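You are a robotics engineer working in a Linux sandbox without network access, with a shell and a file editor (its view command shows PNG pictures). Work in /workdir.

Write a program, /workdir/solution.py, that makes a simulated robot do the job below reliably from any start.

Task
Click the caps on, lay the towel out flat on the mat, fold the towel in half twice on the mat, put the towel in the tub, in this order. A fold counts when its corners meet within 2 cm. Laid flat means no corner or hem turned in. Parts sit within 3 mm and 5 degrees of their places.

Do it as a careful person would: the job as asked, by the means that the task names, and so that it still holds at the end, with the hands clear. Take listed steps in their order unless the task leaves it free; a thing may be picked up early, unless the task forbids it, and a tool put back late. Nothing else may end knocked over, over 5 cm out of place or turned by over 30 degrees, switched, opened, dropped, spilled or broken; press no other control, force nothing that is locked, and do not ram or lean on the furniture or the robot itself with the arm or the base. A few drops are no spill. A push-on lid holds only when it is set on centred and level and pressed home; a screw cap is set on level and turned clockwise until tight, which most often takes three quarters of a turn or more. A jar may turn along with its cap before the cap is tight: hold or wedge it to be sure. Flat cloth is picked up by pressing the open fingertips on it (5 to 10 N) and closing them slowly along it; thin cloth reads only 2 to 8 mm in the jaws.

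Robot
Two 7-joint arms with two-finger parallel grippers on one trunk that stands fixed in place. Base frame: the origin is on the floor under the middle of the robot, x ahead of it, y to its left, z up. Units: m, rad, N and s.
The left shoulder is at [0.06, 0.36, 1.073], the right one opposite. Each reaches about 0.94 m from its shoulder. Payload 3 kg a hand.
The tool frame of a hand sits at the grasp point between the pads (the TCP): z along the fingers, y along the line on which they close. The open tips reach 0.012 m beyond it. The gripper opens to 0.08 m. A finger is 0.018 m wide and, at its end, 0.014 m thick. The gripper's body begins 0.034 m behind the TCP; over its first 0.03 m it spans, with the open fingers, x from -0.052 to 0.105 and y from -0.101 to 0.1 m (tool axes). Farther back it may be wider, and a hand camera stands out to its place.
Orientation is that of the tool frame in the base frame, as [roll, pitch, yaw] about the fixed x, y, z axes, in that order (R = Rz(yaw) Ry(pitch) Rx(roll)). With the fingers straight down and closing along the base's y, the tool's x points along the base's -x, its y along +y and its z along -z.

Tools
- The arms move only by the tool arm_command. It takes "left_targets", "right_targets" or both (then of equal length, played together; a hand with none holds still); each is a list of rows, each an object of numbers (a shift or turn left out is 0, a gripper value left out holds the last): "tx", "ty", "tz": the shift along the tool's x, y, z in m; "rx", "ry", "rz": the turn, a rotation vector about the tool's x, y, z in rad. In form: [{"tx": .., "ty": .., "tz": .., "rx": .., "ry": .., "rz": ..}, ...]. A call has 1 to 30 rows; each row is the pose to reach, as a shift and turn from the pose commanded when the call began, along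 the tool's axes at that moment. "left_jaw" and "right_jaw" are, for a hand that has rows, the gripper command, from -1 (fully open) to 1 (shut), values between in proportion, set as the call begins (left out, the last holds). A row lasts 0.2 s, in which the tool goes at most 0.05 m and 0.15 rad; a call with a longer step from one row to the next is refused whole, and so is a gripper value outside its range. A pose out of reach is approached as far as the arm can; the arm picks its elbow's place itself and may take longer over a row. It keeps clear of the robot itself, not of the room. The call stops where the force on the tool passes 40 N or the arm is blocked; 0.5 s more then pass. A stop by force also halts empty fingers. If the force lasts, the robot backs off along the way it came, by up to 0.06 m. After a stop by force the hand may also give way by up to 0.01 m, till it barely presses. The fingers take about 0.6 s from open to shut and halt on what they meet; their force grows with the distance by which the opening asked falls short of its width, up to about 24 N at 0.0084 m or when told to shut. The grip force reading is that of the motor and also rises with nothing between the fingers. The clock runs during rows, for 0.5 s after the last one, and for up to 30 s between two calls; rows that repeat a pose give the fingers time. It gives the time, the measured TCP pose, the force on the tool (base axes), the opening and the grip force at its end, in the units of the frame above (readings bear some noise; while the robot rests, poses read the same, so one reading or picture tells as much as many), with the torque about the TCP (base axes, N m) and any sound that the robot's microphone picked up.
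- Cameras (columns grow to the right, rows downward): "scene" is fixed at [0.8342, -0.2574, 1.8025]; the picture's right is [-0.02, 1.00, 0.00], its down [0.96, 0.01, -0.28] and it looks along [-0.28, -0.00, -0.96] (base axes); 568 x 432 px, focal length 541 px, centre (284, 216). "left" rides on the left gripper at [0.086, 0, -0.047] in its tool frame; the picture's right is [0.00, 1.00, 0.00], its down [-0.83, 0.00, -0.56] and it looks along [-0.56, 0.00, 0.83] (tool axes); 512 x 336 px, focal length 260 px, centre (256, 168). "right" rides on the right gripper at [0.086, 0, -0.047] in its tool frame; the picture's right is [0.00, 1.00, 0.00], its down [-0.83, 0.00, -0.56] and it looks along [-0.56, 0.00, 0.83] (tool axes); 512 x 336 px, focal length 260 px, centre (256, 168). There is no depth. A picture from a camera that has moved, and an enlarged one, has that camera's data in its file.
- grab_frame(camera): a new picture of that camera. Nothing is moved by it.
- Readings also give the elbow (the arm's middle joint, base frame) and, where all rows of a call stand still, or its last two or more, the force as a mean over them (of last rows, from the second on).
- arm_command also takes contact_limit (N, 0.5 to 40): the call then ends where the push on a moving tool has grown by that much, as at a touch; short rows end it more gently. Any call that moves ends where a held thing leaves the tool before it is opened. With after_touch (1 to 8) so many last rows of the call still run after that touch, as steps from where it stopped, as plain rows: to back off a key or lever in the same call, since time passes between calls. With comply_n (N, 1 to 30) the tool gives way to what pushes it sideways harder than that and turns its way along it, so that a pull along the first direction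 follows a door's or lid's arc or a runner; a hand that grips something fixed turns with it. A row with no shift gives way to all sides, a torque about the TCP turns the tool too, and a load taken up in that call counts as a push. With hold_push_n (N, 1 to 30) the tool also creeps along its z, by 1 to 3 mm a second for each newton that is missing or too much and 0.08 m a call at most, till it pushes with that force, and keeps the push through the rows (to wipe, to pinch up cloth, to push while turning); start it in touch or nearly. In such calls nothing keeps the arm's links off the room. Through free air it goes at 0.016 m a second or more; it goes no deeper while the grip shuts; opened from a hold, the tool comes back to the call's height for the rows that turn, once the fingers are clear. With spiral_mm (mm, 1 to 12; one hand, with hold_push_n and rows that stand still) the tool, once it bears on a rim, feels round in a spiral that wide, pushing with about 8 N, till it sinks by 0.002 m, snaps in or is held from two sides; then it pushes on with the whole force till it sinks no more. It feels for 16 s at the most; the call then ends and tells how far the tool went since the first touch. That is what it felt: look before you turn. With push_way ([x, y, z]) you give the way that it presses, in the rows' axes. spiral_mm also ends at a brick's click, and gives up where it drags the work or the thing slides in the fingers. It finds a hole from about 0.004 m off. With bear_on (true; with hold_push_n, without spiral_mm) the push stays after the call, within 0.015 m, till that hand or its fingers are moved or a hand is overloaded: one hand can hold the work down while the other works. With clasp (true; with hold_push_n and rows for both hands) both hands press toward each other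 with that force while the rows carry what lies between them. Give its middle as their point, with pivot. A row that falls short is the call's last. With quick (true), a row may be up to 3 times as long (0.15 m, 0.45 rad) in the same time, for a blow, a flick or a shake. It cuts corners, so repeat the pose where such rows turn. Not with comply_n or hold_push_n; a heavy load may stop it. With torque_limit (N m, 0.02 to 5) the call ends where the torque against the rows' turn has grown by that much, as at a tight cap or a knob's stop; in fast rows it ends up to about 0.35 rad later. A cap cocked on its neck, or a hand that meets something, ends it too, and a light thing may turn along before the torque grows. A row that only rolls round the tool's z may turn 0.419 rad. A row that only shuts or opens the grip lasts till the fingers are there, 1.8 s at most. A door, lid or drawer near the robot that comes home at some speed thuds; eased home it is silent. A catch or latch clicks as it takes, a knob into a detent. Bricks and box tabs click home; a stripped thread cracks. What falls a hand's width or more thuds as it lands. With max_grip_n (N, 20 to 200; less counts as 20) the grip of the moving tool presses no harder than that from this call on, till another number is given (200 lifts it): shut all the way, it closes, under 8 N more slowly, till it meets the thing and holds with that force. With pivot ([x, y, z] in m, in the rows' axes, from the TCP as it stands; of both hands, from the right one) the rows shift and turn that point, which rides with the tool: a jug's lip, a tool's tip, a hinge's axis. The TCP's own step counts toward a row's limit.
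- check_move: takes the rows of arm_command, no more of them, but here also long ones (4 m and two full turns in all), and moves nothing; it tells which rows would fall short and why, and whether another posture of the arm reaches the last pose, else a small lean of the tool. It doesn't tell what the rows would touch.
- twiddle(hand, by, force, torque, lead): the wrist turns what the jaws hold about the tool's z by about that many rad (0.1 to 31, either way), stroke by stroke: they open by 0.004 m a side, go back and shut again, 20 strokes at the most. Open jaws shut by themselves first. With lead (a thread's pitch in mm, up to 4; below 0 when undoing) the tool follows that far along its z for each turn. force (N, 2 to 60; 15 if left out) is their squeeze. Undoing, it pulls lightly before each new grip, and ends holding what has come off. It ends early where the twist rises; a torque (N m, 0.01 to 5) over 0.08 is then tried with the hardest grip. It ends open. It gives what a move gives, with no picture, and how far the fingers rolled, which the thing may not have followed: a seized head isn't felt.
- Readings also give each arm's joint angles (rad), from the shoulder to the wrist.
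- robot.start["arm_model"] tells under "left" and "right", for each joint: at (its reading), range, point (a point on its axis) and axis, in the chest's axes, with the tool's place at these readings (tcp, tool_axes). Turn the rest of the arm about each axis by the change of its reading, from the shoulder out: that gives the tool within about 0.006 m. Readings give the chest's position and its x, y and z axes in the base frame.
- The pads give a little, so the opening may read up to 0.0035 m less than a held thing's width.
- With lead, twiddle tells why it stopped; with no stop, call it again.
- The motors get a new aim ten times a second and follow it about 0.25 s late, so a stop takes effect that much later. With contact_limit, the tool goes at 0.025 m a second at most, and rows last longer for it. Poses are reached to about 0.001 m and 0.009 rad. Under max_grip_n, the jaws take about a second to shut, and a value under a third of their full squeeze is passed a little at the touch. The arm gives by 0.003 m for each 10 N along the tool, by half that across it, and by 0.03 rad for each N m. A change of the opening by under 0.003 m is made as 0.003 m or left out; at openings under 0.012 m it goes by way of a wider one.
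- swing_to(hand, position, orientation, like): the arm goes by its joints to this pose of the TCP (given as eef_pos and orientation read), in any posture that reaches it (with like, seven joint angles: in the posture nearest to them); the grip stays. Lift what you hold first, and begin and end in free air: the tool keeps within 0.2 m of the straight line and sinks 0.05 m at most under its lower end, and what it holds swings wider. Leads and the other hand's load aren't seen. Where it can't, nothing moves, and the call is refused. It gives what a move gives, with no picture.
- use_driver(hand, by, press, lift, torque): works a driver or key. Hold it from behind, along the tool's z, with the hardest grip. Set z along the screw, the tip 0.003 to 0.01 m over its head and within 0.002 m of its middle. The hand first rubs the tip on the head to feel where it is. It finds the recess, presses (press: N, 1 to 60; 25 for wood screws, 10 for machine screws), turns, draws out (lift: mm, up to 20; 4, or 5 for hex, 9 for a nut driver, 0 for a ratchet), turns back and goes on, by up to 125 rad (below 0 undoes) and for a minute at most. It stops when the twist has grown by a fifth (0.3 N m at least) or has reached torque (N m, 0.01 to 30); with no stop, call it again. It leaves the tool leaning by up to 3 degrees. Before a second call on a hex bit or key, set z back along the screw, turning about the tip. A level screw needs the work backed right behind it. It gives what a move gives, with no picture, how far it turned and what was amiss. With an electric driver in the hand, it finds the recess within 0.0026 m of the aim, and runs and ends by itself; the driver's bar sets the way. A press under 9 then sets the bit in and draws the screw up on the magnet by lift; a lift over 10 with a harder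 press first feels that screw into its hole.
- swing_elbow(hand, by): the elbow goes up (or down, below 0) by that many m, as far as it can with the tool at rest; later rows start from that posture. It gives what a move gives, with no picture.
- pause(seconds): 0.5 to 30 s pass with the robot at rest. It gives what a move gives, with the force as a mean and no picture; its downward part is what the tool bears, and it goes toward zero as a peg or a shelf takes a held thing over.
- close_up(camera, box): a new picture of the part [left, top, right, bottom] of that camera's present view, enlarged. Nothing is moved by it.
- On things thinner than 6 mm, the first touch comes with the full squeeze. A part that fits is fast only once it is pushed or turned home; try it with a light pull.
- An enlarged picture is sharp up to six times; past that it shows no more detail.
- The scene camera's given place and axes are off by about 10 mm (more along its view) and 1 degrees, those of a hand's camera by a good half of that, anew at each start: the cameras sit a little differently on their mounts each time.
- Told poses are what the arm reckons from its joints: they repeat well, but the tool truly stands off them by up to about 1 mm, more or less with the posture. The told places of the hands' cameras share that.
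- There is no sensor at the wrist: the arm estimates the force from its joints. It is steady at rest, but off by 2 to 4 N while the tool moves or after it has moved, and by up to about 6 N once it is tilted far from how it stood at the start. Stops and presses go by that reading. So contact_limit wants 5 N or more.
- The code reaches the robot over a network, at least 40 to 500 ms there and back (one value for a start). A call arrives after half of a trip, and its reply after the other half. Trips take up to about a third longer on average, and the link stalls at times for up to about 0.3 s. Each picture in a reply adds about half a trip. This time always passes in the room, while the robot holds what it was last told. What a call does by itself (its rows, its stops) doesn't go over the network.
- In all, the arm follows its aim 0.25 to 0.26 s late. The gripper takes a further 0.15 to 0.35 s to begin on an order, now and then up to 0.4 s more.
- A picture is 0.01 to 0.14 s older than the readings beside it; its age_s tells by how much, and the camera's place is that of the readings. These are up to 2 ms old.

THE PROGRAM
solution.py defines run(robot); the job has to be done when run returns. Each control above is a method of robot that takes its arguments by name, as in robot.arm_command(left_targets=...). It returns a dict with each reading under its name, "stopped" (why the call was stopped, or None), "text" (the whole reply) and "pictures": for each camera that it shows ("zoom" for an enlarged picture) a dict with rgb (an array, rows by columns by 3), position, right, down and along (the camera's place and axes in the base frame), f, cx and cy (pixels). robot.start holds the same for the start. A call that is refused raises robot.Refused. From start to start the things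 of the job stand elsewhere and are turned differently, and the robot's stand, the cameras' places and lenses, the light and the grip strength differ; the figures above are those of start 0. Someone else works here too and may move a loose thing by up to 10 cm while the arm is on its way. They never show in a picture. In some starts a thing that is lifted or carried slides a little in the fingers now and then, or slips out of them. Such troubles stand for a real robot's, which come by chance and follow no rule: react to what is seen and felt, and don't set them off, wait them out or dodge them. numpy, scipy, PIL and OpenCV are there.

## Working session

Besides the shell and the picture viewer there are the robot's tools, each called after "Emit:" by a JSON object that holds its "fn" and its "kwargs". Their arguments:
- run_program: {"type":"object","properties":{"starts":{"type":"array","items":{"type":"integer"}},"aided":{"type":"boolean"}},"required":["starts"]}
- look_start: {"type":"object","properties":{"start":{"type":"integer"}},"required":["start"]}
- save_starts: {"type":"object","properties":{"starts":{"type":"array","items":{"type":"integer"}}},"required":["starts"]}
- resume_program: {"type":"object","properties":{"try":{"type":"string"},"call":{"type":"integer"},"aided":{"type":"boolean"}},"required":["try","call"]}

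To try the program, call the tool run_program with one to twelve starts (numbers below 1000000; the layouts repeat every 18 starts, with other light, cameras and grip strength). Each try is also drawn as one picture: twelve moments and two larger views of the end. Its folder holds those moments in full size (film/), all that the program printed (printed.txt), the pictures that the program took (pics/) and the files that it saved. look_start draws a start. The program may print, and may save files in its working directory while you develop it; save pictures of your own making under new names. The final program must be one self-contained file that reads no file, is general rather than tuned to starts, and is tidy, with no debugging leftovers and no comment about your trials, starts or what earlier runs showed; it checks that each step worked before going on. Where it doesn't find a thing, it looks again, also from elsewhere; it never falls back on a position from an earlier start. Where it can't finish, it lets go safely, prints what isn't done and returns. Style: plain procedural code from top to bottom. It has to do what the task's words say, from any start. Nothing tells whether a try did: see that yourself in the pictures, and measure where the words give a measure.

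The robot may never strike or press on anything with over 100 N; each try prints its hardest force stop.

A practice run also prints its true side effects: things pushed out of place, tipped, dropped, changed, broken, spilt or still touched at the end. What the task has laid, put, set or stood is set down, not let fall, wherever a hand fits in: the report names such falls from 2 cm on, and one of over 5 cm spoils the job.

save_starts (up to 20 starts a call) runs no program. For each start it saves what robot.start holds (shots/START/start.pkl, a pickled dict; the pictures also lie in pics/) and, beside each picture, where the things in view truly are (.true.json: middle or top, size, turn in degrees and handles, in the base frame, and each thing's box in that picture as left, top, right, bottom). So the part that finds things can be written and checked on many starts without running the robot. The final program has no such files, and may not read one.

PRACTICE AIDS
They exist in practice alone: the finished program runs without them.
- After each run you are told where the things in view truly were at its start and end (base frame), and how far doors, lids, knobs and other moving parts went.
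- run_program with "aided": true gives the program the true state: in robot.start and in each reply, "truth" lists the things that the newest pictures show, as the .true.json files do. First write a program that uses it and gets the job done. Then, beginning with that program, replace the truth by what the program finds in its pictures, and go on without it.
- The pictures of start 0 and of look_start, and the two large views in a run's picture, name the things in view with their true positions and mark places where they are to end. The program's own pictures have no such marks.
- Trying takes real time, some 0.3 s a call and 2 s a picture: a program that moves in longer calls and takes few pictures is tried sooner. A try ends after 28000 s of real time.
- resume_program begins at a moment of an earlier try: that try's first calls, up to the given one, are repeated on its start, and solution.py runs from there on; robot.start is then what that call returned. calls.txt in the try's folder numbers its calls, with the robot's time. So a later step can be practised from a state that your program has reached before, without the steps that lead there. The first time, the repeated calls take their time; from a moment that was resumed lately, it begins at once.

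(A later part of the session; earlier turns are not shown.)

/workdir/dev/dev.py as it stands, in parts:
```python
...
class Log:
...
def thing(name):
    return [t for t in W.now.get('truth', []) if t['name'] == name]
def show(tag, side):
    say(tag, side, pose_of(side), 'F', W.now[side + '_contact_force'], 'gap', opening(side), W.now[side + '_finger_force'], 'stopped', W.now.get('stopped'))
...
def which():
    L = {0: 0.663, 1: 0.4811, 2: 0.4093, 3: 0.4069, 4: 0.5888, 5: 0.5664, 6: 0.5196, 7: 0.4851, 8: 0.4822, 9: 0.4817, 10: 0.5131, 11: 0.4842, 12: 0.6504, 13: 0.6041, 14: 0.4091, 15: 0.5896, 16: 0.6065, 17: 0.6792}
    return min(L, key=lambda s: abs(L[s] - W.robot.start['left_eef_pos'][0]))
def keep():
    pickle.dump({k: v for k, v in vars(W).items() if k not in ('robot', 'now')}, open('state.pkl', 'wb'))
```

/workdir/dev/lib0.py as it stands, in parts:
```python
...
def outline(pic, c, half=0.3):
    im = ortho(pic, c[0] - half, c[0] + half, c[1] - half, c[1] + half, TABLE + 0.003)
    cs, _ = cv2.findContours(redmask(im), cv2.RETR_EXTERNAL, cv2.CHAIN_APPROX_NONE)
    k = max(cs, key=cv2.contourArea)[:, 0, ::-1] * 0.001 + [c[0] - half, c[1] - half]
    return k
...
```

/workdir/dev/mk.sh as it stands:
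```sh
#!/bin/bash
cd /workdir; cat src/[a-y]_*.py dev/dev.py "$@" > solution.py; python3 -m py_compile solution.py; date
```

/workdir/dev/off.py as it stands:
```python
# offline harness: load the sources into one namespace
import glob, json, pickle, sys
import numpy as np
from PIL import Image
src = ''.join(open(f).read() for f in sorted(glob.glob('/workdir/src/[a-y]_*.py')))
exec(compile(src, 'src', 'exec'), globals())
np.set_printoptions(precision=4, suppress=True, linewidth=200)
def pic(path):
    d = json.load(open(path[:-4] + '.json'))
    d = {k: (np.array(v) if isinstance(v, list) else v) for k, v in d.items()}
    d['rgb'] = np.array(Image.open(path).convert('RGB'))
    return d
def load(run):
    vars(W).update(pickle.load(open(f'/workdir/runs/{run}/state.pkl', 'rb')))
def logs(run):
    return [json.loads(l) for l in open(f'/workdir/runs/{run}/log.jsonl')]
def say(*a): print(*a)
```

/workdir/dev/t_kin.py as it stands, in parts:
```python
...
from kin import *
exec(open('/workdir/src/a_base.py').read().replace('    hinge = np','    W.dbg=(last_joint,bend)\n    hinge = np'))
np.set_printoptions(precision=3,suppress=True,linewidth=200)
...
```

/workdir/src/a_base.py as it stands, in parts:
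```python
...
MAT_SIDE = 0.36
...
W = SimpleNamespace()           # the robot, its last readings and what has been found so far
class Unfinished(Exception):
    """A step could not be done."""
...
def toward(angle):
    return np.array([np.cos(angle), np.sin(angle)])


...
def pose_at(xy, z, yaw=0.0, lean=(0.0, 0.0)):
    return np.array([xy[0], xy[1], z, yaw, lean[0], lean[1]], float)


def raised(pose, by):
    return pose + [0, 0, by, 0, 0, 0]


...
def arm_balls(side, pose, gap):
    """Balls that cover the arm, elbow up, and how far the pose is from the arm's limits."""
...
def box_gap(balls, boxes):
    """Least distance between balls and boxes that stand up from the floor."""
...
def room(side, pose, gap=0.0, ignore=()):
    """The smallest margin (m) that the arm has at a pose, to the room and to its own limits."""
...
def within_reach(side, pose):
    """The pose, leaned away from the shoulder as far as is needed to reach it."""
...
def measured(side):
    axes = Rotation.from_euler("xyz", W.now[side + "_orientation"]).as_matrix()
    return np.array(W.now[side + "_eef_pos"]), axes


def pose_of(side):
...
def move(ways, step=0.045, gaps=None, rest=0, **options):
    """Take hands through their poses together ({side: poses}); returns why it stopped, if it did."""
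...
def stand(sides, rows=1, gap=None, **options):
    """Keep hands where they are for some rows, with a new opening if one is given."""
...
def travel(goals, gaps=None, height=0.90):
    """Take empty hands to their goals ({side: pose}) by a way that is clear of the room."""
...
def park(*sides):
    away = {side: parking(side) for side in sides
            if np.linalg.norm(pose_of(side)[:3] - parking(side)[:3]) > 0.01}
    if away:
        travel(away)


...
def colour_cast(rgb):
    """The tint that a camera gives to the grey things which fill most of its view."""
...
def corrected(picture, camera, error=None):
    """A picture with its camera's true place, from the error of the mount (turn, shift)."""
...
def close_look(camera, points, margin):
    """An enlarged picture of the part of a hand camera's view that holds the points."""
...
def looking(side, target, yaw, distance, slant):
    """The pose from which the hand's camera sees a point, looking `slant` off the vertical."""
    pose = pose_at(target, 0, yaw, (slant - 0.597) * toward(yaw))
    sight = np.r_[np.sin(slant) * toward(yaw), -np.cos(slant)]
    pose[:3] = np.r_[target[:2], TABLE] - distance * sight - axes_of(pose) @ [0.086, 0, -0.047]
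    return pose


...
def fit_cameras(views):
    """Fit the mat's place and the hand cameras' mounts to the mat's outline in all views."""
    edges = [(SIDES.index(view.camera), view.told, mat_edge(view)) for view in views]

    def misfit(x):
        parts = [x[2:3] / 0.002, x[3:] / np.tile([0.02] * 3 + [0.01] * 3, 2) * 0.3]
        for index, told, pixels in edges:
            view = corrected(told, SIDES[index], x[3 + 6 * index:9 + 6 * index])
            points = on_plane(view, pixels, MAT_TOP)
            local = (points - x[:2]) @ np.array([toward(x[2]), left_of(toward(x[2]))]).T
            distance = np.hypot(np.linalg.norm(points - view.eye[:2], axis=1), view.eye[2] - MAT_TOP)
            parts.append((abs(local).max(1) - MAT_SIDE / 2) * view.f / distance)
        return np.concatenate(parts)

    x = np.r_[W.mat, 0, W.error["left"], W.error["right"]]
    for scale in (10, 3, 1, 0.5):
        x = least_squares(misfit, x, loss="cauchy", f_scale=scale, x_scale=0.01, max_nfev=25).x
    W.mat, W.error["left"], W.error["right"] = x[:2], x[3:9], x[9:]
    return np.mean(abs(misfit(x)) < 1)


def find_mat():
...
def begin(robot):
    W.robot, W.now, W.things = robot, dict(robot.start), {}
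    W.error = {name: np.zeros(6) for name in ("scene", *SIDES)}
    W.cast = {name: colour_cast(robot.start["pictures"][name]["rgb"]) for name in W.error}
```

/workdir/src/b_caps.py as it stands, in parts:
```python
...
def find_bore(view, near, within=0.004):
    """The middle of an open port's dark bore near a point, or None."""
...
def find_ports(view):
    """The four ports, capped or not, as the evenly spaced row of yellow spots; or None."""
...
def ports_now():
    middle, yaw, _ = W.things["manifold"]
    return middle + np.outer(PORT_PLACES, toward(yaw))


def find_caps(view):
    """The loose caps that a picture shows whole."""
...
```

```bash
cd /workdir; python3 - <<'E'
s=open('/workdir/src/a_base.py').read()
s=s.replace('''x[3:] / np.tile([0.02] * 3 + [0.01] * 3, 2) * 0.3]''','''x[3:15] / np.tile([0.02] * 3 + [0.01] * 3, 2) * 0.3]''')
s=s.replace('''parts.append((abs(local).max(1) - MAT_SIDE / 2) * view.f / distance)''','''parts.append((abs(local).max(1) - MAT_SIDE / 2) * view.f / distance + 100 * x[15])''')
s=s.replace('''x = np.r_[W.mat, 0, W.error["left"], W.error["right"]]''','''x = np.r_[W.mat, 0, W.error["left"], W.error["right"], 0.005]''')
s=s.replace('''x[:2], x[3:9], x[9:]''','''x[:2], x[3:9], x[9:15]''')
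s=s.replace('''"""Fit the mat's place and the hand cameras' mounts to the mat's outline in all views."""''','''"""Fit the mat's place, the hand cameras' mounts and the blur of edges to the mat's outline."""''')
open('/workdir/src/a_base.py','w').write(s)
E
cat > dev/cache.py <<'E'
# write the calibration of a run's start into cache/START.pkl, from its pictures
exec(open('/workdir/dev/off.py').read())
import os
os.makedirs('/workdir/cache',exist_ok=True)
for run in sys.argv[1:]:
    load(run); s=int(run.split('start')[1])
    fs=sorted(glob.glob(f'/workdir/runs/{run}/pics/*.png'))
    W.cast={c:colour_cast(pic(f'/workdir/runs/{run}/pics/000_{c}.png')['rgb']) for c in W.error}
    fs=[f for f in fs if '/000_' not in f and ('left' in f or 'right' in f)][:6]
    q=fit_cameras([corrected(pic(f),f.split('_')[-1][:-4]) for f in fs])
    pickle.dump({'mat':W.mat,'error':W.error},open(f'/workdir/cache/{s}.pkl','wb')); print(s,q,W.mat)
E
python3 dev/cache.py 008_start1 008_start10 008_start13 008_start15
cat >> dev/dev.py <<'E'
def quick_begin(robot, s=None):
    begin(Log(robot))
    s = which() if s is None else s
    f = f'/workdir/cache/{s}.pkl'
    if os.path.exists(f): vars(W).update(pickle.load(open(f, 'rb')))
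    else:
        find_mat(); keep()
def last():
    return {k: v for k, v in W.last.items() if k != 'pictures'}
E
cat >> src/b_caps.py <<'E'


# ---------------------------------------------------------------- capping

def survey():
    """Look over the right part of the bench; returns the open ports and the loose caps."""
    zone = [[*(W.mat + (x, y)), 0.76] for x in (-0.26, 0.2) for y in (-0.39, -0.05)]
    caps, is_open = [], None
    for offset, yaw, distance, slant in (((-0.05, -0.24), 0.0, 0.38, 0.3), ((-0.03, -0.26), -1.4, 0.33, 0.4),
                                         ((0.0, -0.12), 0.5, 0.4, 0.5)):
        travel({"right": within_reach("right", looking("right", W.mat + offset, yaw, distance, slant))})
        view = close_look("right", zone, 5)
        found = find_ports(view)
        if found is not None:
            is_open = found[1]
            caps += [xy for xy, _ in find_caps(view) if all(np.linalg.norm(xy - c) > 0.012 for c in caps)]
            if len(caps) >= is_open.sum():
                break
    if is_open is None:
        raise Unfinished("the manifold was not found")
    return list(ports_now()[is_open]), caps


def holding(xy, z, yaw, lean):
    return pose_at(xy, z + 0.003 * lean, yaw, lean * toward(yaw))


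def roomiest_yaw(xy, z, lean, gap, others, near_yaw):
    """The turn of the right hand that leaves most room at a place, and that room."""
    def space(yaw):
        pose = holding(xy, z, yaw, lean)
        boxes = np.array([[*(x + np.array([-0.008, 0.008])), *(y + np.array([-0.008, 0.008])), z + 0.002]
                          for x, y in others] or [[9, 9, 9, 9, 0]])
        return min(room("right", pose, gap, ignore=("manifold",) * (z > 0.77)), room("right", raised(pose, 0.05), gap),
                   box_gap(arm_balls("right", pose, gap)[0], boxes) + 0.004, 0.015)
    yaw = max(np.arange(-2.0, 3.0, 0.1), key=lambda yaw: space(yaw) - 0.002 * abs(yaw - near_yaw))
    return yaw, space(yaw)


def plan_cap(cap, port, caps):
    """The lean of the hand, and its turns for taking a cap and for setting it on."""
    ports = [p for p in ports_now() if np.linalg.norm(p - port) > 0.01]
    caps = [c for c in caps if np.linalg.norm(c - cap) > 0.01]
    plans = []
    for lean in (0.0, 0.2, 0.35, 0.5):
        set_yaw, set_room = roomiest_yaw(port, 0.789, lean, 0.03, ports, 0.0)
        take_yaw, take_room = roomiest_yaw(cap, 0.755, lean, 0.04, caps, set_yaw)
        plans.append((min(set_room, take_room, 0.012) - 0.004 * lean, lean, take_yaw, set_yaw))
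    return max(plans)
E
cat > dev/x6.py <<'E'
def run(robot):
    quick_begin(robot)
    park('left')
    ports, caps = survey()
    say(ports, caps)
    for k in range(4):
        cap, port = caps[0], ports[k]
        plan = plan_cap(cap, port, caps); say('plan', plan)
        _, lean, take_yaw, set_yaw = plan
        travel({'right': holding(cap, 0.81, take_yaw, lean)}, {'right': 0.04}, 0.84)
        v = close_look('right', [[*cap, 0.75]], 70)
        seen = find_caps(v); say('seen', [(c - cap, s) for c, s in seen])
        cap = min((c for c, s in seen), key=lambda c: np.linalg.norm(c - cap))
        say('true', [np.array(t['centre'][:2]) - cap for t in thing('yellow port cap')])
        move({'right': [holding(cap, 0.78, take_yaw, lean), holding(cap, 0.755, take_yaw, lean)]}, step=0.015)
        stand(['right'], 1, 0.0); show('grip', 'right')
        caps.pop(0)
        travel({'right': holding(port, 0.825, set_yaw, lean)}, None, 0.83); show('over', 'right')
        v = close_look('right', [[*port, 0.787], pose_of('right')[:3]], 50)
        bore = find_bore(v, port, 0.01); say('bore', None if bore is None else bore - port)
        if bore is not None: port = bore
        move({'right': holding(port, 0.805, set_yaw, lean)}, step=0.01); show('near', 'right')
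        down = list(map(float, measured('right')[1].T @ [0, 0, -1.0]))
        if k % 2 == 0:
            r = stand(['right'], 10, hold_push_n=25, spiral_mm=4, push_way=down)
        else:
            move({'right': holding(port, 0.783, set_yaw, lean)}, step=0.002, contact_limit=30); r = W.now
        show('pushed', 'right'); say(r['text'])
        stand(['right'], 1, 0.032)
        move({'right': raised(pose_of('right'), 0.04)})
        close_look('right', [[*port, 0.787]], 50)
        say('true', [(t['centre'], t['foot_top_z'], t['tilt']) for t in thing('yellow port cap')], thing('glue manifold'))
    say(survey())
E
dev/mk.sh dev/x6.py
```

```text
1 0.8724696356275303 [ 0.5396 -0.1551]
10 0.78409825468649 [ 0.6401 -0.3046]
13 0.840589417280643 [ 0.5413 -0.1556]
15 0.9135135135135135 [ 0.5404 -0.3544]
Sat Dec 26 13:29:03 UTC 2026
```

Emit:
{"fn": "run_program", "kwargs": {"starts": [1,10,13,15], "aided": true}}

```text
start 1: the program ran to its end; ended at 82 s after 49 calls; force stops 0; side effects: none; picture: runs/009_start1/film.png
truly, at the start (base frame, m): glue manifold middle [0.603, -0.413, 0.763], turned -91.0 degrees; yellow port cap middle [0.523, -0.399, 0.749], turned -16.0 degrees; yellow port cap middle [0.415, -0.439, 0.749], turned 48.0 degrees; yellow port cap middle [0.362, -0.449, 0.749], turned -148.0 degrees; yellow port cap middle [0.371, -0.409, 0.749], turned 178.0 degrees; towel middle [0.683, 0.158, 0.756], its own corners [[0.659, 0.152, 0.741], [0.666, 0.093, 0.78], [0.669, 0.089, 0.774], [0.68, 0.276, 0.741]], 28% lying open; mat top [0.54, -0.155, 0.741], turned -90.0 degrees; tub top [0.44, 0.17, 0.744], turned -90.0 degrees; tub middle [0.44, 0.17, 0.765], turned -90.0 degrees; scrap tray middle [0.72, -0.425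, 0.755], turned -90.0 degrees; filter bell middle [0.785, -0.295, 0.777], turned -90.0 degrees; black thumb nut middle [0.815, -0.36, 0.749], turned -90.0 degrees; rubber stamp middle [0.49, 0.455, 0.918], turned -90.0 degrees; burnt screen middle [0.79, 0.005, 0.765], turned -90.0 degrees; new screen middle [0.775, -0.055, 0.765], turned -90.0 degrees; test record slip middle [0.375, 0.44, 0.881], its own corners [[0.325, 0.474, 0.88], [0.325, 0.406, 0.881], [0.425, 0.406, 0.88], [0.425, 0.474, 0.88]], 100% lying open
truly, at the end (base frame, m): glue manifold middle [0.603, -0.41, 0.763], turned -90.0 degrees; yellow port cap middle [0.603, -0.353, 0.784], turned -48.0 degrees; yellow port cap middle [0.603, -0.391, 0.784], turned -62.0 degrees; yellow port cap middle [0.603, -0.467, 0.784], turned 81.0 degrees; yellow port cap middle [0.603, -0.429, 0.784], turned 46.0 degrees; towel middle [0.683, 0.158, 0.756], its own corners [[0.659, 0.152, 0.741], [0.666, 0.093, 0.78], [0.669, 0.089, 0.774], [0.68, 0.276, 0.741]], 28% lying open; mat top [0.54, -0.155, 0.741], turned -90.0 degrees; tub top [0.44, 0.17, 0.744], turned -90.0 degrees; rubber stamp middle [0.49, 0.455, 0.918], turned -90.0 degrees; test record slip middle [0.375, 0.44, 0.881], its own corners [[0.325, 0.474, 0.88], [0.325, 0.406, 0.881], [0.425, 0.406, 0.88], [0.425, 0.474, 0.88]], 100% lying open; tub middle [0.44, 0.17, 0.765], turned -90.0 degrees; scrap tray middle [0.72, -0.425, 0.755], turned -90.0 degrees; filter bell middle [0.785, -0.295, 0.777], turned -90.0 degrees; black thumb nut middle [0.815, -0.36, 0.749], turned -90.0 degrees; glue filter base middle [0.795, -0.17, 0.803], turned -90.0 degrees

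start 10: the program crashed; ended at 50 s after 27 calls; force stops 0; side effects: none; picture: runs/009_start10/film.png
truly, at the start (base frame, m): glue manifold middle [0.615, -0.501, 0.764], turned -143.0 degrees; yellow port cap middle [0.693, -0.644, 0.749], turned -116.0 degrees; yellow port cap middle [0.513, -0.521, 0.749], turned -1.0 degrees; yellow port cap middle [0.472, -0.533, 0.749], turned -5.0 degrees; yellow port cap middle [0.595, -0.611, 0.749], turned 43.0 degrees; towel middle [0.743, -0.022, 0.755], its own corners [[0.722, -0.019, 0.741], [0.71, -0.094, 0.744], [0.711, -0.079, 0.749], [0.802, 0.087, 0.741]], 29% lying open; mat top [0.64, -0.305, 0.741], turned -90.0 degrees; tub top [0.54, 0.02, 0.744], turned -90.0 degrees; tub middle [0.54, 0.02, 0.765], turned -90.0 degrees; test record slip middle [0.475, 0.29, 0.881], its own corners [[0.425, 0.324, 0.88], [0.425, 0.256, 0.881], [0.525, 0.256, 0.88], [0.525, 0.324, 0.88]], 100% lying open
truly, at the end (base frame, m): glue manifold middle [0.616, -0.502, 0.764], turned -142.0 degrees; yellow port cap middle [0.738, -0.596, 0.749], turned -136.0 degrees; yellow port cap middle [0.631, -0.49, 0.786], turned -144.0 degrees; yellow port cap middle [0.595, -0.611, 0.749], turned 43.0 degrees; towel middle [0.743, -0.022, 0.755], its own corners [[0.722, -0.019, 0.741], [0.71, -0.094, 0.744], [0.711, -0.079, 0.749], [0.802, 0.087, 0.741]], 29% lying open; mat top [0.64, -0.305, 0.741], turned -90.0 degrees; tub top [0.54, 0.02, 0.744], turned -90.0 degrees; scrap tray middle [0.82, -0.575, 0.755], turned -90.0 degrees; test record slip middle [0.475, 0.29, 0.881], its own corners [[0.425, 0.324, 0.88], [0.425, 0.256, 0.881], [0.525, 0.256, 0.88], [0.525, 0.324, 0.88]], 100%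 lying open; black thumb nut middle [0.915, -0.51, 0.749], turned -90.0 degrees; filter bell middle [0.885, -0.445, 0.777], turned -90.0 degrees; tub middle [0.54, 0.02, 0.765], turned -90.0 degrees; glue filter base middle [0.895, -0.32, 0.803], turned -90.0 degrees
Traceback (most recent call last):
  File "solution.py", line 628, in run
    cap = min((c for c, s in seen), key=lambda c: np.linalg.norm(c - cap))
ValueError: min() iterable argument is empty

start 13: the program ran to its end; ended at 78 s after 51 calls; force stops 3, the hardest at 49 N; side effects: none; picture: runs/009_start13/film.png
truly, at the start (base frame, m): glue manifold middle [0.59, -0.35, 0.764], turned -138.0 degrees; yellow port cap middle [0.32, -0.457, 0.749], turned -133.0 degrees; yellow port cap middle [0.409, -0.379, 0.749], turned -95.0 degrees; yellow port cap middle [0.572, -0.497, 0.749], turned -169.0 degrees; yellow port cap middle [0.487, -0.389, 0.749], turned -4.0 degrees; towel middle [0.668, 0.179, 0.756], its own corners [[0.645, 0.176, 0.741], [0.628, 0.117, 0.767], [0.646, 0.11, 0.758], [0.714, 0.3, 0.741]], 31% lying open; mat top [0.54, -0.155, 0.741], turned -90.0 degrees; tub top [0.44, 0.17, 0.744], turned -90.0 degrees; burnt screen middle [0.79, 0.005, 0.765], turned -90.0 degrees; new screen middle [0.775, -0.055, 0.765], turned -90.0 degrees; scrap tray middle [0.72, -0.425, 0.755], turned -90.0 degrees; tub middle [0.44, 0.17, 0.765], turned -90.0 degrees; screen retainer middle [0.82, 0.065, 0.745], turned -90.0 degrees; glue filter base middle [0.795, -0.17, 0.803], turned -90.0 degrees; filter bell middle [0.785, -0.295, 0.777], turned -90.0 degrees
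truly, at the end (base frame, m): glue manifold middle [0.589, -0.349, 0.764], turned -135.0 degrees; yellow port cap middle [0.379, -0.509, 0.749], turned -135.0 degrees; yellow port cap middle [0.576, -0.363, 0.784], turned -106.0 degrees; yellow port cap middle [0.603, -0.336, 0.785], turned -76.0 degrees; yellow port cap middle [0.63, -0.309, 0.785], turned -27.0 degrees; towel middle [0.668, 0.179, 0.756], its own corners [[0.645, 0.176, 0.741], [0.628, 0.117, 0.767], [0.646, 0.11, 0.758], [0.714, 0.3, 0.741]], 31% lying open; mat top [0.54, -0.155, 0.741], turned -90.0 degrees; tub top [0.44, 0.17, 0.744], turned -90.0 degrees; rubber stamp middle [0.49, 0.455, 0.918], turned -90.0 degrees; test record slip middle [0.375, 0.44, 0.881], its own corners [[0.325, 0.474, 0.88], [0.325, 0.406, 0.881], [0.425, 0.406, 0.88], [0.425, 0.474, 0.88]], 100% lying open; tub middle [0.44, 0.17, 0.765], turned -90.0 degrees; scrap tray middle [0.72, -0.425, 0.755], turned -90.0 degrees; filter bell middle [0.785, -0.295, 0.777], turned -90.0 degrees; black thumb nut middle [0.815, -0.36, 0.749], turned -90.0 degrees; glue filter base middle [0.795, -0.17, 0.803], turned -90.0 degrees; press lever middle [0.788, 0.49, 1.164], turned to -0.0 degrees (shut 0.0, open 105.0)
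truly, parts that move: press lever turns from 0 (shut) to 105 (open) degrees: -0 at the start, -0 to -0 on the way, -0 at the end

start 15: the program ran to its end; ended at 96 s after 49 calls; force stops 2, the hardest at 40 N; side effects: none; picture: runs/009_start15/film.png
truly, at the start (base frame, m): glue manifold middle [0.549, -0.657, 0.763], turned 98.0 degrees; yellow port cap middle [0.64, -0.639, 0.749], turned -30.0 degrees; yellow port cap middle [0.411, -0.626, 0.749], turned -138.0 degrees; yellow port cap middle [0.359, -0.708, 0.749], turned -63.0 degrees; yellow port cap middle [0.471, -0.627, 0.749], turned 5.0 degrees; towel middle [0.711, -0.031, 0.755], its own corners [[0.69, -0.037, 0.741], [0.692, -0.111, 0.743], [0.672, -0.082, 0.761], [0.751, 0.063, 0.741]], 28% lying open; mat top [0.54, -0.355, 0.741], turned -90.0 degrees; tub top [0.44, -0.03, 0.744], turned -90.0 degrees; rubber stamp middle [0.49, 0.255, 0.918], turned -90.0 degrees; tub middle [0.44, -0.03, 0.765], turned -90.0 degrees; test record slip middle [0.375, 0.24, 0.881], its own corners [[0.325, 0.274, 0.88], [0.325, 0.206, 0.881], [0.425, 0.206, 0.88], [0.425, 0.274, 0.88]], 100% lying open; stem guide block middle [0.59, 0.335, 0.895], turned -96.0 degrees; scrap tray middle [0.72, -0.625, 0.755], turned -90.0 degrees; filter bell middle [0.785, -0.495, 0.777], turned -90.0 degrees; burnt screen middle [0.79, -0.195, 0.765], turned -90.0 degrees; screen retainer middle [0.82, -0.135, 0.745], turned -90.0 degrees
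truly, at the end (base frame, m): glue manifold middle [0.556, -0.653, 0.763], turned 97.0 degrees; yellow port cap middle [0.563, -0.709, 0.784], turned -15.0 degrees; yellow port cap middle [0.554, -0.634, 0.784], turned -138.0 degrees; yellow port cap middle [0.359, -0.708, 0.749], turned -63.0 degrees; yellow port cap middle [0.558, -0.672, 0.784], turned -41.0 degrees; towel middle [0.711, -0.031, 0.755], its own corners [[0.69, -0.037, 0.741], [0.692, -0.111, 0.743], [0.672, -0.082, 0.761], [0.751, 0.063, 0.741]], 28% lying open; mat top [0.54, -0.355, 0.741], turned -90.0 degrees; tub top [0.44, -0.03, 0.744], turned -90.0 degrees; rubber stamp middle [0.49, 0.255, 0.918], turned -90.0 degrees; test record slip middle [0.375, 0.24, 0.881], its own corners [[0.325, 0.274, 0.88], [0.325, 0.206, 0.881], [0.425, 0.206, 0.88], [0.425, 0.274, 0.88]], 100% lying open; test record slip middle [0.379, 0.312, 0.881], its own corners [[0.329, 0.346, 0.88], [0.329, 0.278, 0.88], [0.429, 0.278, 0.88], [0.429, 0.346, 0.88]], 100% lying open; stem guide block middle [0.59, 0.335, 0.895], turned -96.0 degrees; tub middle [0.44, -0.03, 0.765], turned -90.0 degrees; scrap tray middle [0.723, -0.625, 0.755], turned -89.0 degrees; filter bell middle [0.785, -0.495, 0.777], turned -90.0 degrees
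```

```bash
cd /workdir; for s in 1 10 13 15; do echo == $s; grep -v "^right_joint\|^left_\|^chest\|^right_elbow\|^right_orient\|^right_torque\|^t:\|true \[(" runs/009_start$s/notes.txt | cut -c1-260; done
```

```text
== 1
[3 3s] [array([ 0.6008, -0.4704]), array([ 0.6013, -0.4324]), array([ 0.6019, -0.3944]), array([ 0.6025, -0.3564])] [array([ 0.361 , -0.4494]), array([ 0.3696, -0.4095]), array([ 0.4137, -0.4396]), array([ 0.522 , -0.3987])]
[3 3s] plan (0.0024844373834679704, 0.2, np.float64(0.9000000000000026), np.float64(-1.3999999999999995))
[5 7s] seen [(array([0.0008, 0.0011]), np.float64(0.9672131147540983)), (array([0.0094, 0.0406]), np.float64(0.9621201798610165)), (array([0.0533, 0.0106]), np.float64(0.9660706743629452))]
[5 7s] true [array([0.1611, 0.0493]), array([0.0531, 0.0093]), array([ 0.0001, -0.0007]), array([0.0091, 0.0393])]
[7 10s] grip right [ 0.3613 -0.4486  0.7558  0.8974  0.121   0.1491] F [-0.1, 3.3, 2.7] gap 0.0191 31.9 stopped None
[8 15s] over right [ 0.6003 -0.4715  0.8262 -1.3897  0.0439 -0.1872] F [1.3, -1.3, -1.5] gap 0.0191 32.0 stopped None
[9 15s] bore [0.0016 0.0009]
[10 16s] near right [ 0.6035 -0.4691  0.8055 -1.4068  0.0311 -0.1976] F [0.7, 0.2, 0.7] gap 0.0191 31.7 stopped None
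[11 16s] ODD stopped in row 10 (right hand): it sank and bears again, or is held from two sides; the commanded pose is now the measured one []
[11 21s] pushed right [ 0.6035 -0.4678  0.7907 -1.4095  0.0236 -0.1978] F [0.9, -0.7, 2.9] gap 0.0191 31.6 stopped stopped in row 10 (right hand): it sank and bears again, or is held from two sides; the commanded pose is now the measured one
[11 21s] t: 21.4
right_eef_pos: [0.6035, -0.4678, 0.7907]
right_contact_force: [0.9, -0.7, 2.9]
right_mean force: [0.91, -0.16, 6.09]
right_finger_gap: 0.0191
right_finger_force: 31.6
right joints allow a turn about the tool's z of: [1.396, -5.585]
the right tool went since the first touch: [0.0006, 0.0013, -0.001]
heard: snap
stopped in row 10 (right hand): it sank and bears again, or is held from two sides; the commanded pose is now the measured one
[14 23s] plan (0.0112, 0.2, np.float64(1.300000000000003), np.float64(-0.9999999999999991))
[16 30s] seen [(array([0.001 , 0.0008]), np.float64(0.9613317981193629)), (array([ 0.0394, -0.0282]), np.float64(0.6228577328102416))]
[16 30s] true [array([0.1524, 0.0097]), array([ 0.0444, -0.0303]), array([ 0.2334, -0.0603]), array([ 0.0004, -0.0003])]
[18 33s] grip right [ 0.3715 -0.4086  0.7555  1.3035  0.0531  0.1918] F [0.8, -2.5, 1.1] gap 0.0191 31.7 stopped None
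[19 38s] over right [ 0.601  -0.433   0.8251 -0.9944  0.1098 -0.166 ] F [0.8, 0.0, 0.3] gap 0.0191 31.9 stopped None
[20 38s] bore [0.0025 0.0027]
[21 39s] near right [ 0.6034 -0.4294  0.8061 -1.0034  0.1083 -0.167 ] F [1.4, -0.5, 1.6] gap 0.0191 32.2 stopped None
[22 42s] pushed right [ 0.6047 -0.4302  0.7906 -1.0052  0.1096 -0.1661] F [-2.2, -1.0, 17.2] gap 0.0191 32.0 stopped None
[22 42s] t: 42.4
right_eef_pos: [0.6047, -0.4302, 0.7906]
right_contact_force: [-2.2, -1.0, 17.2]
right_finger_gap: 0.0191
right_finger_force: 32.0
right joints allow a turn about the tool's z of: [1.92, -5.236]
heard: snap
[25 45s] plan (0.0112, 0.2, np.float64(0.9000000000000026), np.float64(-0.9999999999999991))
[27 50s] seen [(array([0.0004, 0.0008]), np.float64(0.9615162593804117))]
[27 50s] true [array([0.1089, 0.0397]), array([ 0.0009, -0.0003]), array([ 0.1899, -0.0293]), array([0.1899, 0.0087])]
[29 52s] grip right [ 0.4135 -0.4376  0.7551  0.8938  0.1266  0.16  ] F [0.8, 0.6, 1.4] gap 0.0193 32.5 stopped None
[30 57s] over right [ 0.602  -0.3937  0.825  -0.9923  0.1056 -0.1735] F [2.2, -0.1, 0.5] gap 0.0193 31.8 stopped None
[31 57s] bore [0.002  0.0032]
[32 58s] near right [ 0.6038 -0.3908  0.8051 -1.0012  0.1092 -0.164 ] F [1.8, -0.8, 0.1] gap 0.0193 32.0 stopped None
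[33 58s] ODD stopped in row 10 (right hand): it sank and bears again, or is held from two sides; the commanded pose is now the measured one []
[33 63s] pushed right [ 0.6027 -0.3908  0.7899 -1.0038  0.1077 -0.1721] F [-0.2, 0.3, 0.2] gap 0.0193 31.6 stopped stopped in row 10 (right hand): it sank and bears again, or is held from two sides; the commanded pose is now the measured one
[33 63s] t: 62.8
right_eef_pos: [0.6027, -0.3908, 0.7899]
right_contact_force: [-0.2, 0.3, 0.2]
right_mean force: [1.51, -0.83, 7.08]
right_finger_gap: 0.0193
right_finger_force: 31.6
right joints allow a turn about the tool's z of: [1.745, -5.411]
the right tool went since the first touch: [-0.0014, 0.0007, -0.0011]
heard: snap
stopped in row 10 (right hand): it sank and bears again, or is held from two sides; the commanded pose is now the measured one
[36 65s] plan (0.012, 0.0, np.float64(-0.3999999999999986), np.float64(-0.9999999999999991))
[38 68s] seen [(array([0.0003, 0.0007]), np.float64(0.9812954253954681))]
[38 68s] true [array([ 0.0007, -0.001 ]), array([0.0807, 0.007 ]), array([ 0.0807, -0.069 ]), array([ 0.0807, -0.031 ])]
[40 70s] grip right [ 0.5225 -0.3976  0.7555 -0.4016 -0.002   0.0004] F [-0.1, -1.2, -0.4] gap 0.0193 31.9 stopped None
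[41 72s] over right [ 0.6028 -0.3564  0.8253 -0.9986 -0.001   0.0005] F [2.1, 0.7, -0.7] gap 0.0193 31.7 stopped None
[42 72s] bore [0.0003 0.0039]
[43 74s] near right [ 0.6021 -0.3527  0.8043 -0.9986  0.0008  0.0017] F [1.8, -2.0, 1.4] gap 0.0193 32.0 stopped None
[44 76s] pushed right [ 0.6031 -0.3524  0.7904 -1.0006  0.0019  0.0036] F [-5.1, -0.4, 17.0] gap 0.0191 31.7 stopped None
[44 76s] t: 76.4
right_eef_pos: [0.6031, -0.3524, 0.7904]
right_contact_force: [-5.1, -0.4, 17.0]
right_finger_gap: 0.0191
right_finger_force: 31.7
right joints allow a turn about the tool's z of: [1.745, -5.411]
heard: snap
[48 79s] ODD stopped in row 9 (right hand): the arm was blocked (forearm on something outside); the commanded pose is now the measured one []
[49 82s] ([], [])
== 10
[3 4s] [array([ 0.5998, -0.5129]), array([ 0.6301, -0.49  ]), array([ 0.6604, -0.4671])] [array([ 0.4722, -0.5333]), array([ 0.5136, -0.5213]), array([ 0.6951, -0.6445]), array([ 0.5958, -0.6109])]
[3 4s] plan (0.012, 0.0, np.float64(1.7763568394002505e-15), np.float64(1.7763568394002505e-15))
[5 7s] seen [(array([0.0003, 0.    ]), np.float64(0.9965919653000104)), (array([0.0397, 0.0122]), np.float64(0.9584352078239609))]
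[5 7s] true [array([ 0.2205, -0.1107]), array([0.0405, 0.0123]), array([-0.0005,  0.0003]), array([ 0.1225, -0.0777])]
[7 10s] grip right [ 0.4722 -0.533   0.755  -0.0016 -0.005   0.0056] F [0.8, 0.2, 0.3] gap 0.0191 43.7 stopped None
[8 12s] over right [ 0.5993 -0.5123  0.8246 -0.0016  0.002  -0.0036] F [-1.3, 0.5, 0.7] gap 0.0191 44.1 stopped None
[9 12s] bore [ 0.0004 -0.0003]
[10 14s] near right [ 0.6005 -0.5137  0.8058 -0.0036  0.002  -0.0036] F [0.0, 1.5, 2.4] gap 0.0191 43.3 stopped None
[11 14s] ODD stopped in row 10 (right hand): it sank and bears again, or is held from two sides; the commanded pose is now the measured one []
[11 20s] pushed right [ 0.6006 -0.5138  0.7905 -0.0016  0.      0.0176] F [-3.3, 1.0, 4.8] gap 0.0191 44.2 stopped stopped in row 10 (right hand): it sank and bears again, or is held from two sides; the commanded pose is now the measured one
[11 20s] t: 19.7
right_eef_pos: [0.6006, -0.5138, 0.7905]
right_contact_force: [-3.3, 1.0, 4.8]
right_mean force: [-3.13, 0.79, 8.43]
right_finger_gap: 0.0191
right_finger_force: 44.2
right joints allow a turn about the tool's z of: [2.967, -4.014]
the right tool went since the first touch: [0.0005, -0.0002, -0.001]
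heard: snap
stopped in row 10 (right hand): it sank and bears again, or is held from two sides; the commanded pose is now the measured one
[14 22s] plan (0.012, 0.0, np.float64(2.5000000000000036), np.float64(1.7763568394002505e-15))
[16 28s] seen [(array([-0.0006, -0.0001]), np.float64(0.990269698572184))]
[16 28s] true [array([ 0.1799, -0.1226]), array([-0.0001,  0.0004]), array([0.0869, 0.0084]), array([ 0.0819, -0.0896])]
[18 32s] grip right [ 0.5134 -0.5223  0.7535  2.4926 -0.007  -0.0042] F [0.9, 1.5, 0.1] gap 0.0191 44.5 stopped None
[19 37s] over right [ 0.6298 -0.4896  0.8256  0.0086  0.005   0.0016] F [-0.2, 1.2, 1.1] gap 0.0191 44.2 stopped None
[20 37s] bore [ 0.0014 -0.0004]
[21 39s] near right [ 0.6311 -0.4906  0.805  -0.0016 -0.002   0.0036] F [-1.1, -0.2, 1.1] gap 0.0191 44.1 stopped None
[22 42s] pushed right [ 0.6309 -0.4907  0.7894 -0.0016  0.005  -0.0056] F [-8.4, 2.1, 15.3] gap 0.0191 43.9 stopped None
[22 42s] t: 41.7
right_eef_pos: [0.6309, -0.4907, 0.7894]
right_contact_force: [-8.4, 2.1, 15.3]
right_finger_gap: 0.0191
right_finger_force: 43.9
right joints allow a turn about the tool's z of: [2.967, -4.014]
[25 45s] plan (0.0112, 0.2, np.float64(-1.5999999999999996), np.float64(1.7763568394002505e-15))
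[27 49s] seen []
== 13
[3 4s] [array([ 0.5494, -0.3893]), array([ 0.5777, -0.3639]), array([ 0.606 , -0.3385]), array([ 0.6342, -0.3131])] [array([ 0.321 , -0.4585]), array([ 0.4115, -0.3806]), array([ 0.5745, -0.4982]), array([ 0.4893, -0.3905])]
[3 4s] plan (-0.006210996160601183, 0.2, np.float64(0.9000000000000026), np.float64(0.7000000000000024))
[4 4s] ODD stopped in row 13 (right hand): the force on the tool passed its limit at 49 N (the readings are from after the stop); the commanded pose is now the measured one []
[5 8s] seen [(array([-0.0011,  0.003 ]), np.float64(0.9778654001254593))]
[5 8s] true [array([ 0.0002, -0.0015]), array([0.0892, 0.0765]), array([ 0.2522, -0.0415]), array([0.1672, 0.0665])]
[6 8s] ODD stopped in row 4 (right hand): the force on the tool passed its limit at 40 N (the readings are from after the stop); the commanded pose is now the measured one []
[7 11s] grip right [ 0.3213 -0.4509  0.7867  0.8837  0.1134  0.1217] F [0.1, 0.8, 0.6] gap 0.0 28.2 stopped None
[8 13s] over right [ 0.5493 -0.388   0.8255  0.7067  0.1484  0.1404] F [-0.6, -1.3, -1.0] gap 0.0 28.2 stopped None
[9 13s] bore [-0.0007  0.0032]
[10 14s] near right [ 0.5483 -0.3863  0.8058  0.6972  0.1518  0.1225] F [-1.4, -2.7, -0.2] gap 0.0 28.5 stopped None
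[11 14s] ODD stopped in row 10 (right hand): the force on the tool passed its limit at 40 N (the readings are from after the stop); the commanded pose is now the measured one []
[11 20s] pushed right [ 0.5457 -0.3833  0.8011  0.6949  0.1547  0.1205] F [-1.1, -1.3, 0.5] gap 0.0046 0.0 stopped stopped in row 10 (right hand): the force on the tool passed its limit at 40 N (the readings are from after the stop); the commanded pose is now 
[11 20s] t: 19.6
right_eef_pos: [0.5457, -0.3833, 0.8011]
right_contact_force: [-1.1, -1.3, 0.5]
right_mean force: [-1.94, -1.49, 6.37]
right_finger_gap: 0.0046
right_finger_force: 0.0
right joints allow a turn about the tool's z of: [3.84, -3.665]
the right tool went since the first touch: [-0.0026, 0.0024, 0.0002]
stops so far: 3, the hardest at 49 N
stopped in row 10 (right hand): the force on the tool passed its limit at 40 N (the readings are from after the stop); the commanded pose is now the measured one
[14 22s] plan (0.0112, 0.2, np.float64(1.0000000000000027), np.float64(0.7000000000000024))
[16 24s] seen [(array([-0.0011,  0.0023]), np.float64(0.9634194053208138))]
[16 24s] true [array([-0.0314, -0.1307]), array([-0.0014, -0.0007]), array([ 0.1616, -0.1187]), array([ 0.0766, -0.0107])]
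[18 26s] grip right [ 0.4102 -0.3777  0.7548  0.9996  0.1041  0.1613] F [-1.7, -1.5, -0.1] gap 0.0192 35.8 stopped None
[19 28s] over right [ 0.5777 -0.364   0.8255  0.6978  0.153   0.1303] F [-1.3, -0.9, -0.7] gap 0.0192 36.0 stopped None
[20 28s] bore [-0.0026  0.0014]
[21 29s] near right [ 0.5751 -0.3622  0.8048  0.7     0.1515  0.1322] F [-1.6, -1.0, 1.4] gap 0.0192 36.0 stopped None
[22 32s] pushed right [ 0.5751 -0.3629  0.7904  0.7     0.153   0.1335] F [-5.2, 0.0, 16.3] gap 0.0192 35.7 stopped None
[22 32s] t: 32.1
right_eef_pos: [0.5751, -0.3629, 0.7904]
right_contact_force: [-5.2, 0.0, 16.3]
right_finger_gap: 0.0192
right_finger_force: 35.7
right joints allow a turn about the tool's z of: [3.665, -3.665]
heard: snap
stops so far: 3, the hardest at 49 N
[25 35s] plan (6.734429759498034e-05, 0.0, np.float64(-1.5999999999999996), np.float64(1.7763568394002505e-15))
[27 40s] seen [(array([-0.0018, -0.0009]), np.float64(0.9940334128878282))]
[27 40s] true [array([-0.1937, -0.0099]), array([0.0013, 0.1351]), array([-0.0007,  0.0021]), array([-0.0857,  0.1101])]
[29 42s] grip right [ 0.5731 -0.4978  0.7563 -1.5956 -0.0007 -0.004 ] F [-0.6, 2.6, 1.6] gap 0.0189 35.5 stopped None
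[30 46s] over right [ 0.6072 -0.3401  0.825  -0.0106  0.0001  0.0076] F [0.3, -2.1, -1.0] gap 0.0189 35.9 stopped None
[31 46s] bore [-0.0009 -0.002 ]
[32 48s] near right [ 0.6049 -0.341   0.8059 -0.0016  0.005   0.0016] F [-1.6, -0.9, 0.9] gap 0.0189 36.2 stopped None
[33 48s] ODD stopped in row 10 (right hand): it sank and bears again, or is held from two sides; the commanded pose is now the measured one []
[33 56s] pushed right [ 0.6035 -0.3366  0.792   0.0036  0.01    0.0036] F [-2.3, 0.0, 0.0] gap 0.0189 36.2 stopped stopped in row 10 (right hand): it sank and bears again, or is held from two sides; the commanded pose is now the measured one
[33 56s] t: 55.8
right_eef_pos: [0.6035, -0.3366, 0.792]
right_contact_force: [-2.3, 0.0, 0.0]
right_mean force: [-2.76, -0.72, 7.2]
right_finger_gap: 0.0189
right_finger_force: 36.2
right joints allow a turn about the tool's z of: [2.793, -4.363]
the right tool went since the first touch: [-0.001, 0.0036, -0.001]
heard: snap
stops so far: 3, the hardest at 49 N
stopped in row 10 (right hand): it sank and bears again, or is held from two sides; the commanded pose is now the measured one
[36 58s] plan (0.0112, 0.2, np.float64(0.8000000000000025), np.float64(0.40000000000000213))
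[38 60s] seen [(array([-0.0008,  0.0032]), np.float64(0.9831057852863176))]
[38 60s] true [array([-0.1094, -0.1218]), array([0.0876, 0.0242]), array([0.1146, 0.0512]), array([-0.0014, -0.0018])]
[40 63s] grip right [ 0.4887 -0.3867  0.755   0.8     0.1361  0.1452] F [-0.3, -1.9, -0.6] gap 0.0189 35.7 stopped None
[41 65s] over right [ 0.6337 -0.3129  0.8259  0.3965  0.1819  0.0755] F [-0.4, -2.9, -1.0] gap 0.0189 36.3 stopped None
[42 65s] bore [-0.0019  0.0051]
[43 66s] near right [ 0.6337 -0.3085  0.806   0.4058  0.1876  0.0725] F [-1.0, -2.2, -0.5] gap 0.0189 36.1 stopped None
[44 69s] pushed right [ 0.6323 -0.3078  0.791   0.3948  0.1896  0.0807] F [-3.1, -2.6, 15.3] gap 0.0189 36.5 stopped None
[44 69s] t: 69.0
right_eef_pos: [0.6323, -0.3078, 0.791]
right_contact_force: [-3.1, -2.6, 15.3]
right_finger_gap: 0.0189
right_finger_force: 36.5
right joints allow a turn about the tool's z of: [3.316, -4.014]
heard: snap
stops so far: 3, the hardest at 49 N
[48 71s] ODD stopped in row 8 (right hand): the arm was blocked (forearm on something outside); the commanded pose is now the measured one []
[51 78s] ([array([ 0.5507, -0.3918])], [array([ 0.38  , -0.5119])])
== 15
[3 4s] [array([ 0.5411, -0.6003]), array([ 0.5467, -0.6379]), array([ 0.5523, -0.6755]), array([ 0.5579, -0.713 ])] [array([ 0.3596, -0.7085]), array([ 0.4119, -0.6261]), array([ 0.4721, -0.6274]), array([ 0.6405, -0.6391])]
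[3 4s] plan (np.float64(-0.008011007309879522), 0.2, np.float64(-1.9), np.float64(-1.0999999999999992))
[4 4s] ODD stopped in row 20 (right hand): the force on the tool passed its limit at 40 N (the readings are from after the stop); the commanded pose is now the measured one []
[5 9s] seen [(array([-0.0006,  0.0007]), np.float64(0.9897305362942157))]
[5 9s] true [array([0.2811, 0.0688]), array([0.0521, 0.0818]), array([ 0.0001, -0.0002]), array([0.1121, 0.0808])]
[6 9s] ODD stopped in row 3 (right hand): the force on the tool passed its limit at 40 N (the readings are from after the stop); the commanded pose is now the measured one []
[7 12s] grip right [ 0.3593 -0.7053  0.7974 -1.9058 -0.0702 -0.1969] F [-2.0, -0.4, 1.2] gap 0.0 23.4 stopped None
[8 15s] over right [ 0.5413 -0.6006  0.8259 -1.0954  0.0906 -0.1727] F [0.0, -0.4, 0.1] gap 0.0 23.6 stopped None
[9 15s] bore [-0.0001 -0.    ]
[10 17s] near right [ 0.5404 -0.5994  0.8063 -1.0978  0.0906 -0.1805] F [0.8, -1.2, -0.6] gap 0.0 23.3 stopped None
[11 34s] pushed right [ 0.5395 -0.6003  0.7993 -1.1249  0.0956 -0.1849] F [2.4, -4.4, 6.0] gap 0.0 23.5 stopped None
[11 34s] t: 34.3
right_eef_pos: [0.5395, -0.6003, 0.7993]
right_contact_force: [2.4, -4.4, 6.0]
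right_mean force: [-0.54, -0.4, 7.33]
right_finger_gap: 0.0
right_finger_force: 23.5
right joints allow a turn about the tool's z of: [2.094, -5.236]
the right tool went since the first touch: [-0.0009, -0.001, -0.0007]
stops so far: 2, the hardest at 40 N
[14 37s] plan (np.float64(0.011939265659082387), 0.0, np.float64(-0.899999999999999), np.float64(-0.899999999999999))
[16 39s] seen [(array([-0.0004,  0.0006]), np.float64(0.9863308678962643)), (array([ 0.0594, -0.0007]), np.float64(0.9846581299830877))]
[16 39s] true [array([ 0.2286, -0.0134]), array([-0.0004, -0.0004]), array([-0.0524, -0.0824]), array([ 0.0596, -0.0014])]
[18 43s] grip right [ 0.4118 -0.6257  0.7544 -0.8966  0.     -0.0026] F [-0.8, -1.4, 0.7] gap 0.0192 30.0 stopped None
[19 45s] over right [ 0.5459 -0.6394  0.8244 -0.8986 -0.0033 -0.    ] F [0.6, -1.6, 0.5] gap 0.0192 29.6 stopped None
[20 45s] bore [ 0.004 -0.002]
[21 47s] near right [ 0.5519 -0.6389  0.8058 -0.9076  0.0028  0.0022] F [-2.0, -1.1, -1.1] gap 0.0192 29.5 stopped None
[22 51s] pushed right [ 0.5509 -0.6398  0.7892 -0.8976 -0.0012 -0.001 ] F [-0.7, 1.5, 13.5] gap 0.0192 30.7 stopped None
[22 51s] t: 50.6
right_eef_pos: [0.5509, -0.6398, 0.7892]
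right_contact_force: [-0.7, 1.5, 13.5]
right_finger_gap: 0.0192
right_finger_force: 30.7
right joints allow a turn about the tool's z of: [2.269, -4.712]
heard: snap
stops so far: 2, the hardest at 40 N
[25 53s] plan (0.012, 0.0, np.float64(-0.3999999999999986), np.float64(-1.1999999999999993))
[27 56s] seen [(array([-0.0005,  0.0001]), np.float64(0.9791430728576821))]
[27 56s] true [array([ 0.1684, -0.0117]), array([ 0.0794, -0.0127]), array([-0.1126, -0.0807]), array([-0.0006,  0.0003])]
[29 59s] grip right [ 0.4717 -0.6281  0.7541 -0.3986 -0.0066 -0.0054] F [0.4, -2.0, -1.7] gap 0.0192 30.3 stopped None
[30 62s] over right [ 0.5518 -0.6758  0.8257 -1.2006  0.0008  0.0024] F [-1.3, -0.2, -0.4] gap 0.0192 29.6 stopped None
[31 62s] bore [ 0.0032 -0.0012]
[32 64s] near right [ 0.5555 -0.6766  0.8043 -1.1986  0.0008  0.0024] F [-0.3, -0.8, -1.0] gap 0.0192 29.7 stopped None
[33 64s] ODD stopped in row 10 (right hand): it sank and bears again, or is held from two sides; the commanded pose is now the measured one []
[33 72s] pushed right [ 0.5579 -0.6723  0.7885 -1.1956 -0.0056 -0.0011] F [-2.4, -1.8, 2.5] gap 0.0192 29.8 stopped stopped in row 10 (right hand): it sank and bears again, or is held from two sides; the commanded pose is now the measured one
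[33 72s] t: 71.7
right_eef_pos: [0.5579, -0.6723, 0.7885]
right_contact_force: [-2.4, -1.8, 2.5]
right_mean force: [-1.12, -1.74, 6.93]
right_finger_gap: 0.0192
right_finger_force: 29.8
right joints allow a turn about the tool's z of: [2.094, -4.887]
the right tool went since the first touch: [0.002, 0.0044, -0.0012]
heard: snap
stops so far: 2, the hardest at 40 N
stopped in row 10 (right hand): it sank and bears again, or is held from two sides; the commanded pose is now the measured one
[36 75s] plan (-0.003259606484580603, 0.35, np.float64(-1.9), np.float64(-1.5999999999999996))
[38 78s] seen [(array([-0.0003,  0.0005]), np.float64(0.9617982587811468))]
[38 78s] true [array([-0.0002, -0.0004]), array([-0.0872,  0.0046]), array([-0.2812, -0.0694]), array([-0.0822, -0.0334])]
[40 81s] grip right [ 0.6414 -0.6389  0.7585 -1.9021 -0.1064 -0.3346] F [-1.2, -1.7, 7.4] gap 0.0189 30.3 stopped None
[41 83s] over right [ 0.557  -0.713   0.8236 -1.6046 -0.017  -0.3456] F [-0.1, -1.0, -0.6] gap 0.0189 30.1 stopped None
[42 83s] bore [0.0045 0.005 ]
[43 85s] near right [ 0.563  -0.7069  0.8064 -1.5998 -0.0059 -0.354 ] F [-2.2, -0.9, -2.0] gap 0.0189 30.6 stopped None
[44 88s] pushed right [ 0.5624 -0.7083  0.7937 -1.5963 -0.0074 -0.3509] F [-5.5, 2.2, 19.2] gap 0.0189 30.1 stopped None
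[44 88s] t: 87.9
right_eef_pos: [0.5624, -0.7083, 0.7937]
right_contact_force: [-5.5, 2.2, 19.2]
right_finger_gap: 0.0189
right_finger_force: 30.1
right joints allow a turn about the tool's z of: [1.571, -5.585]
heard: snap
stops so far: 2, the hardest at 40 N
[49 95s] ([array([ 0.5491, -0.5966])], [array([ 0.3594, -0.7085])])
```

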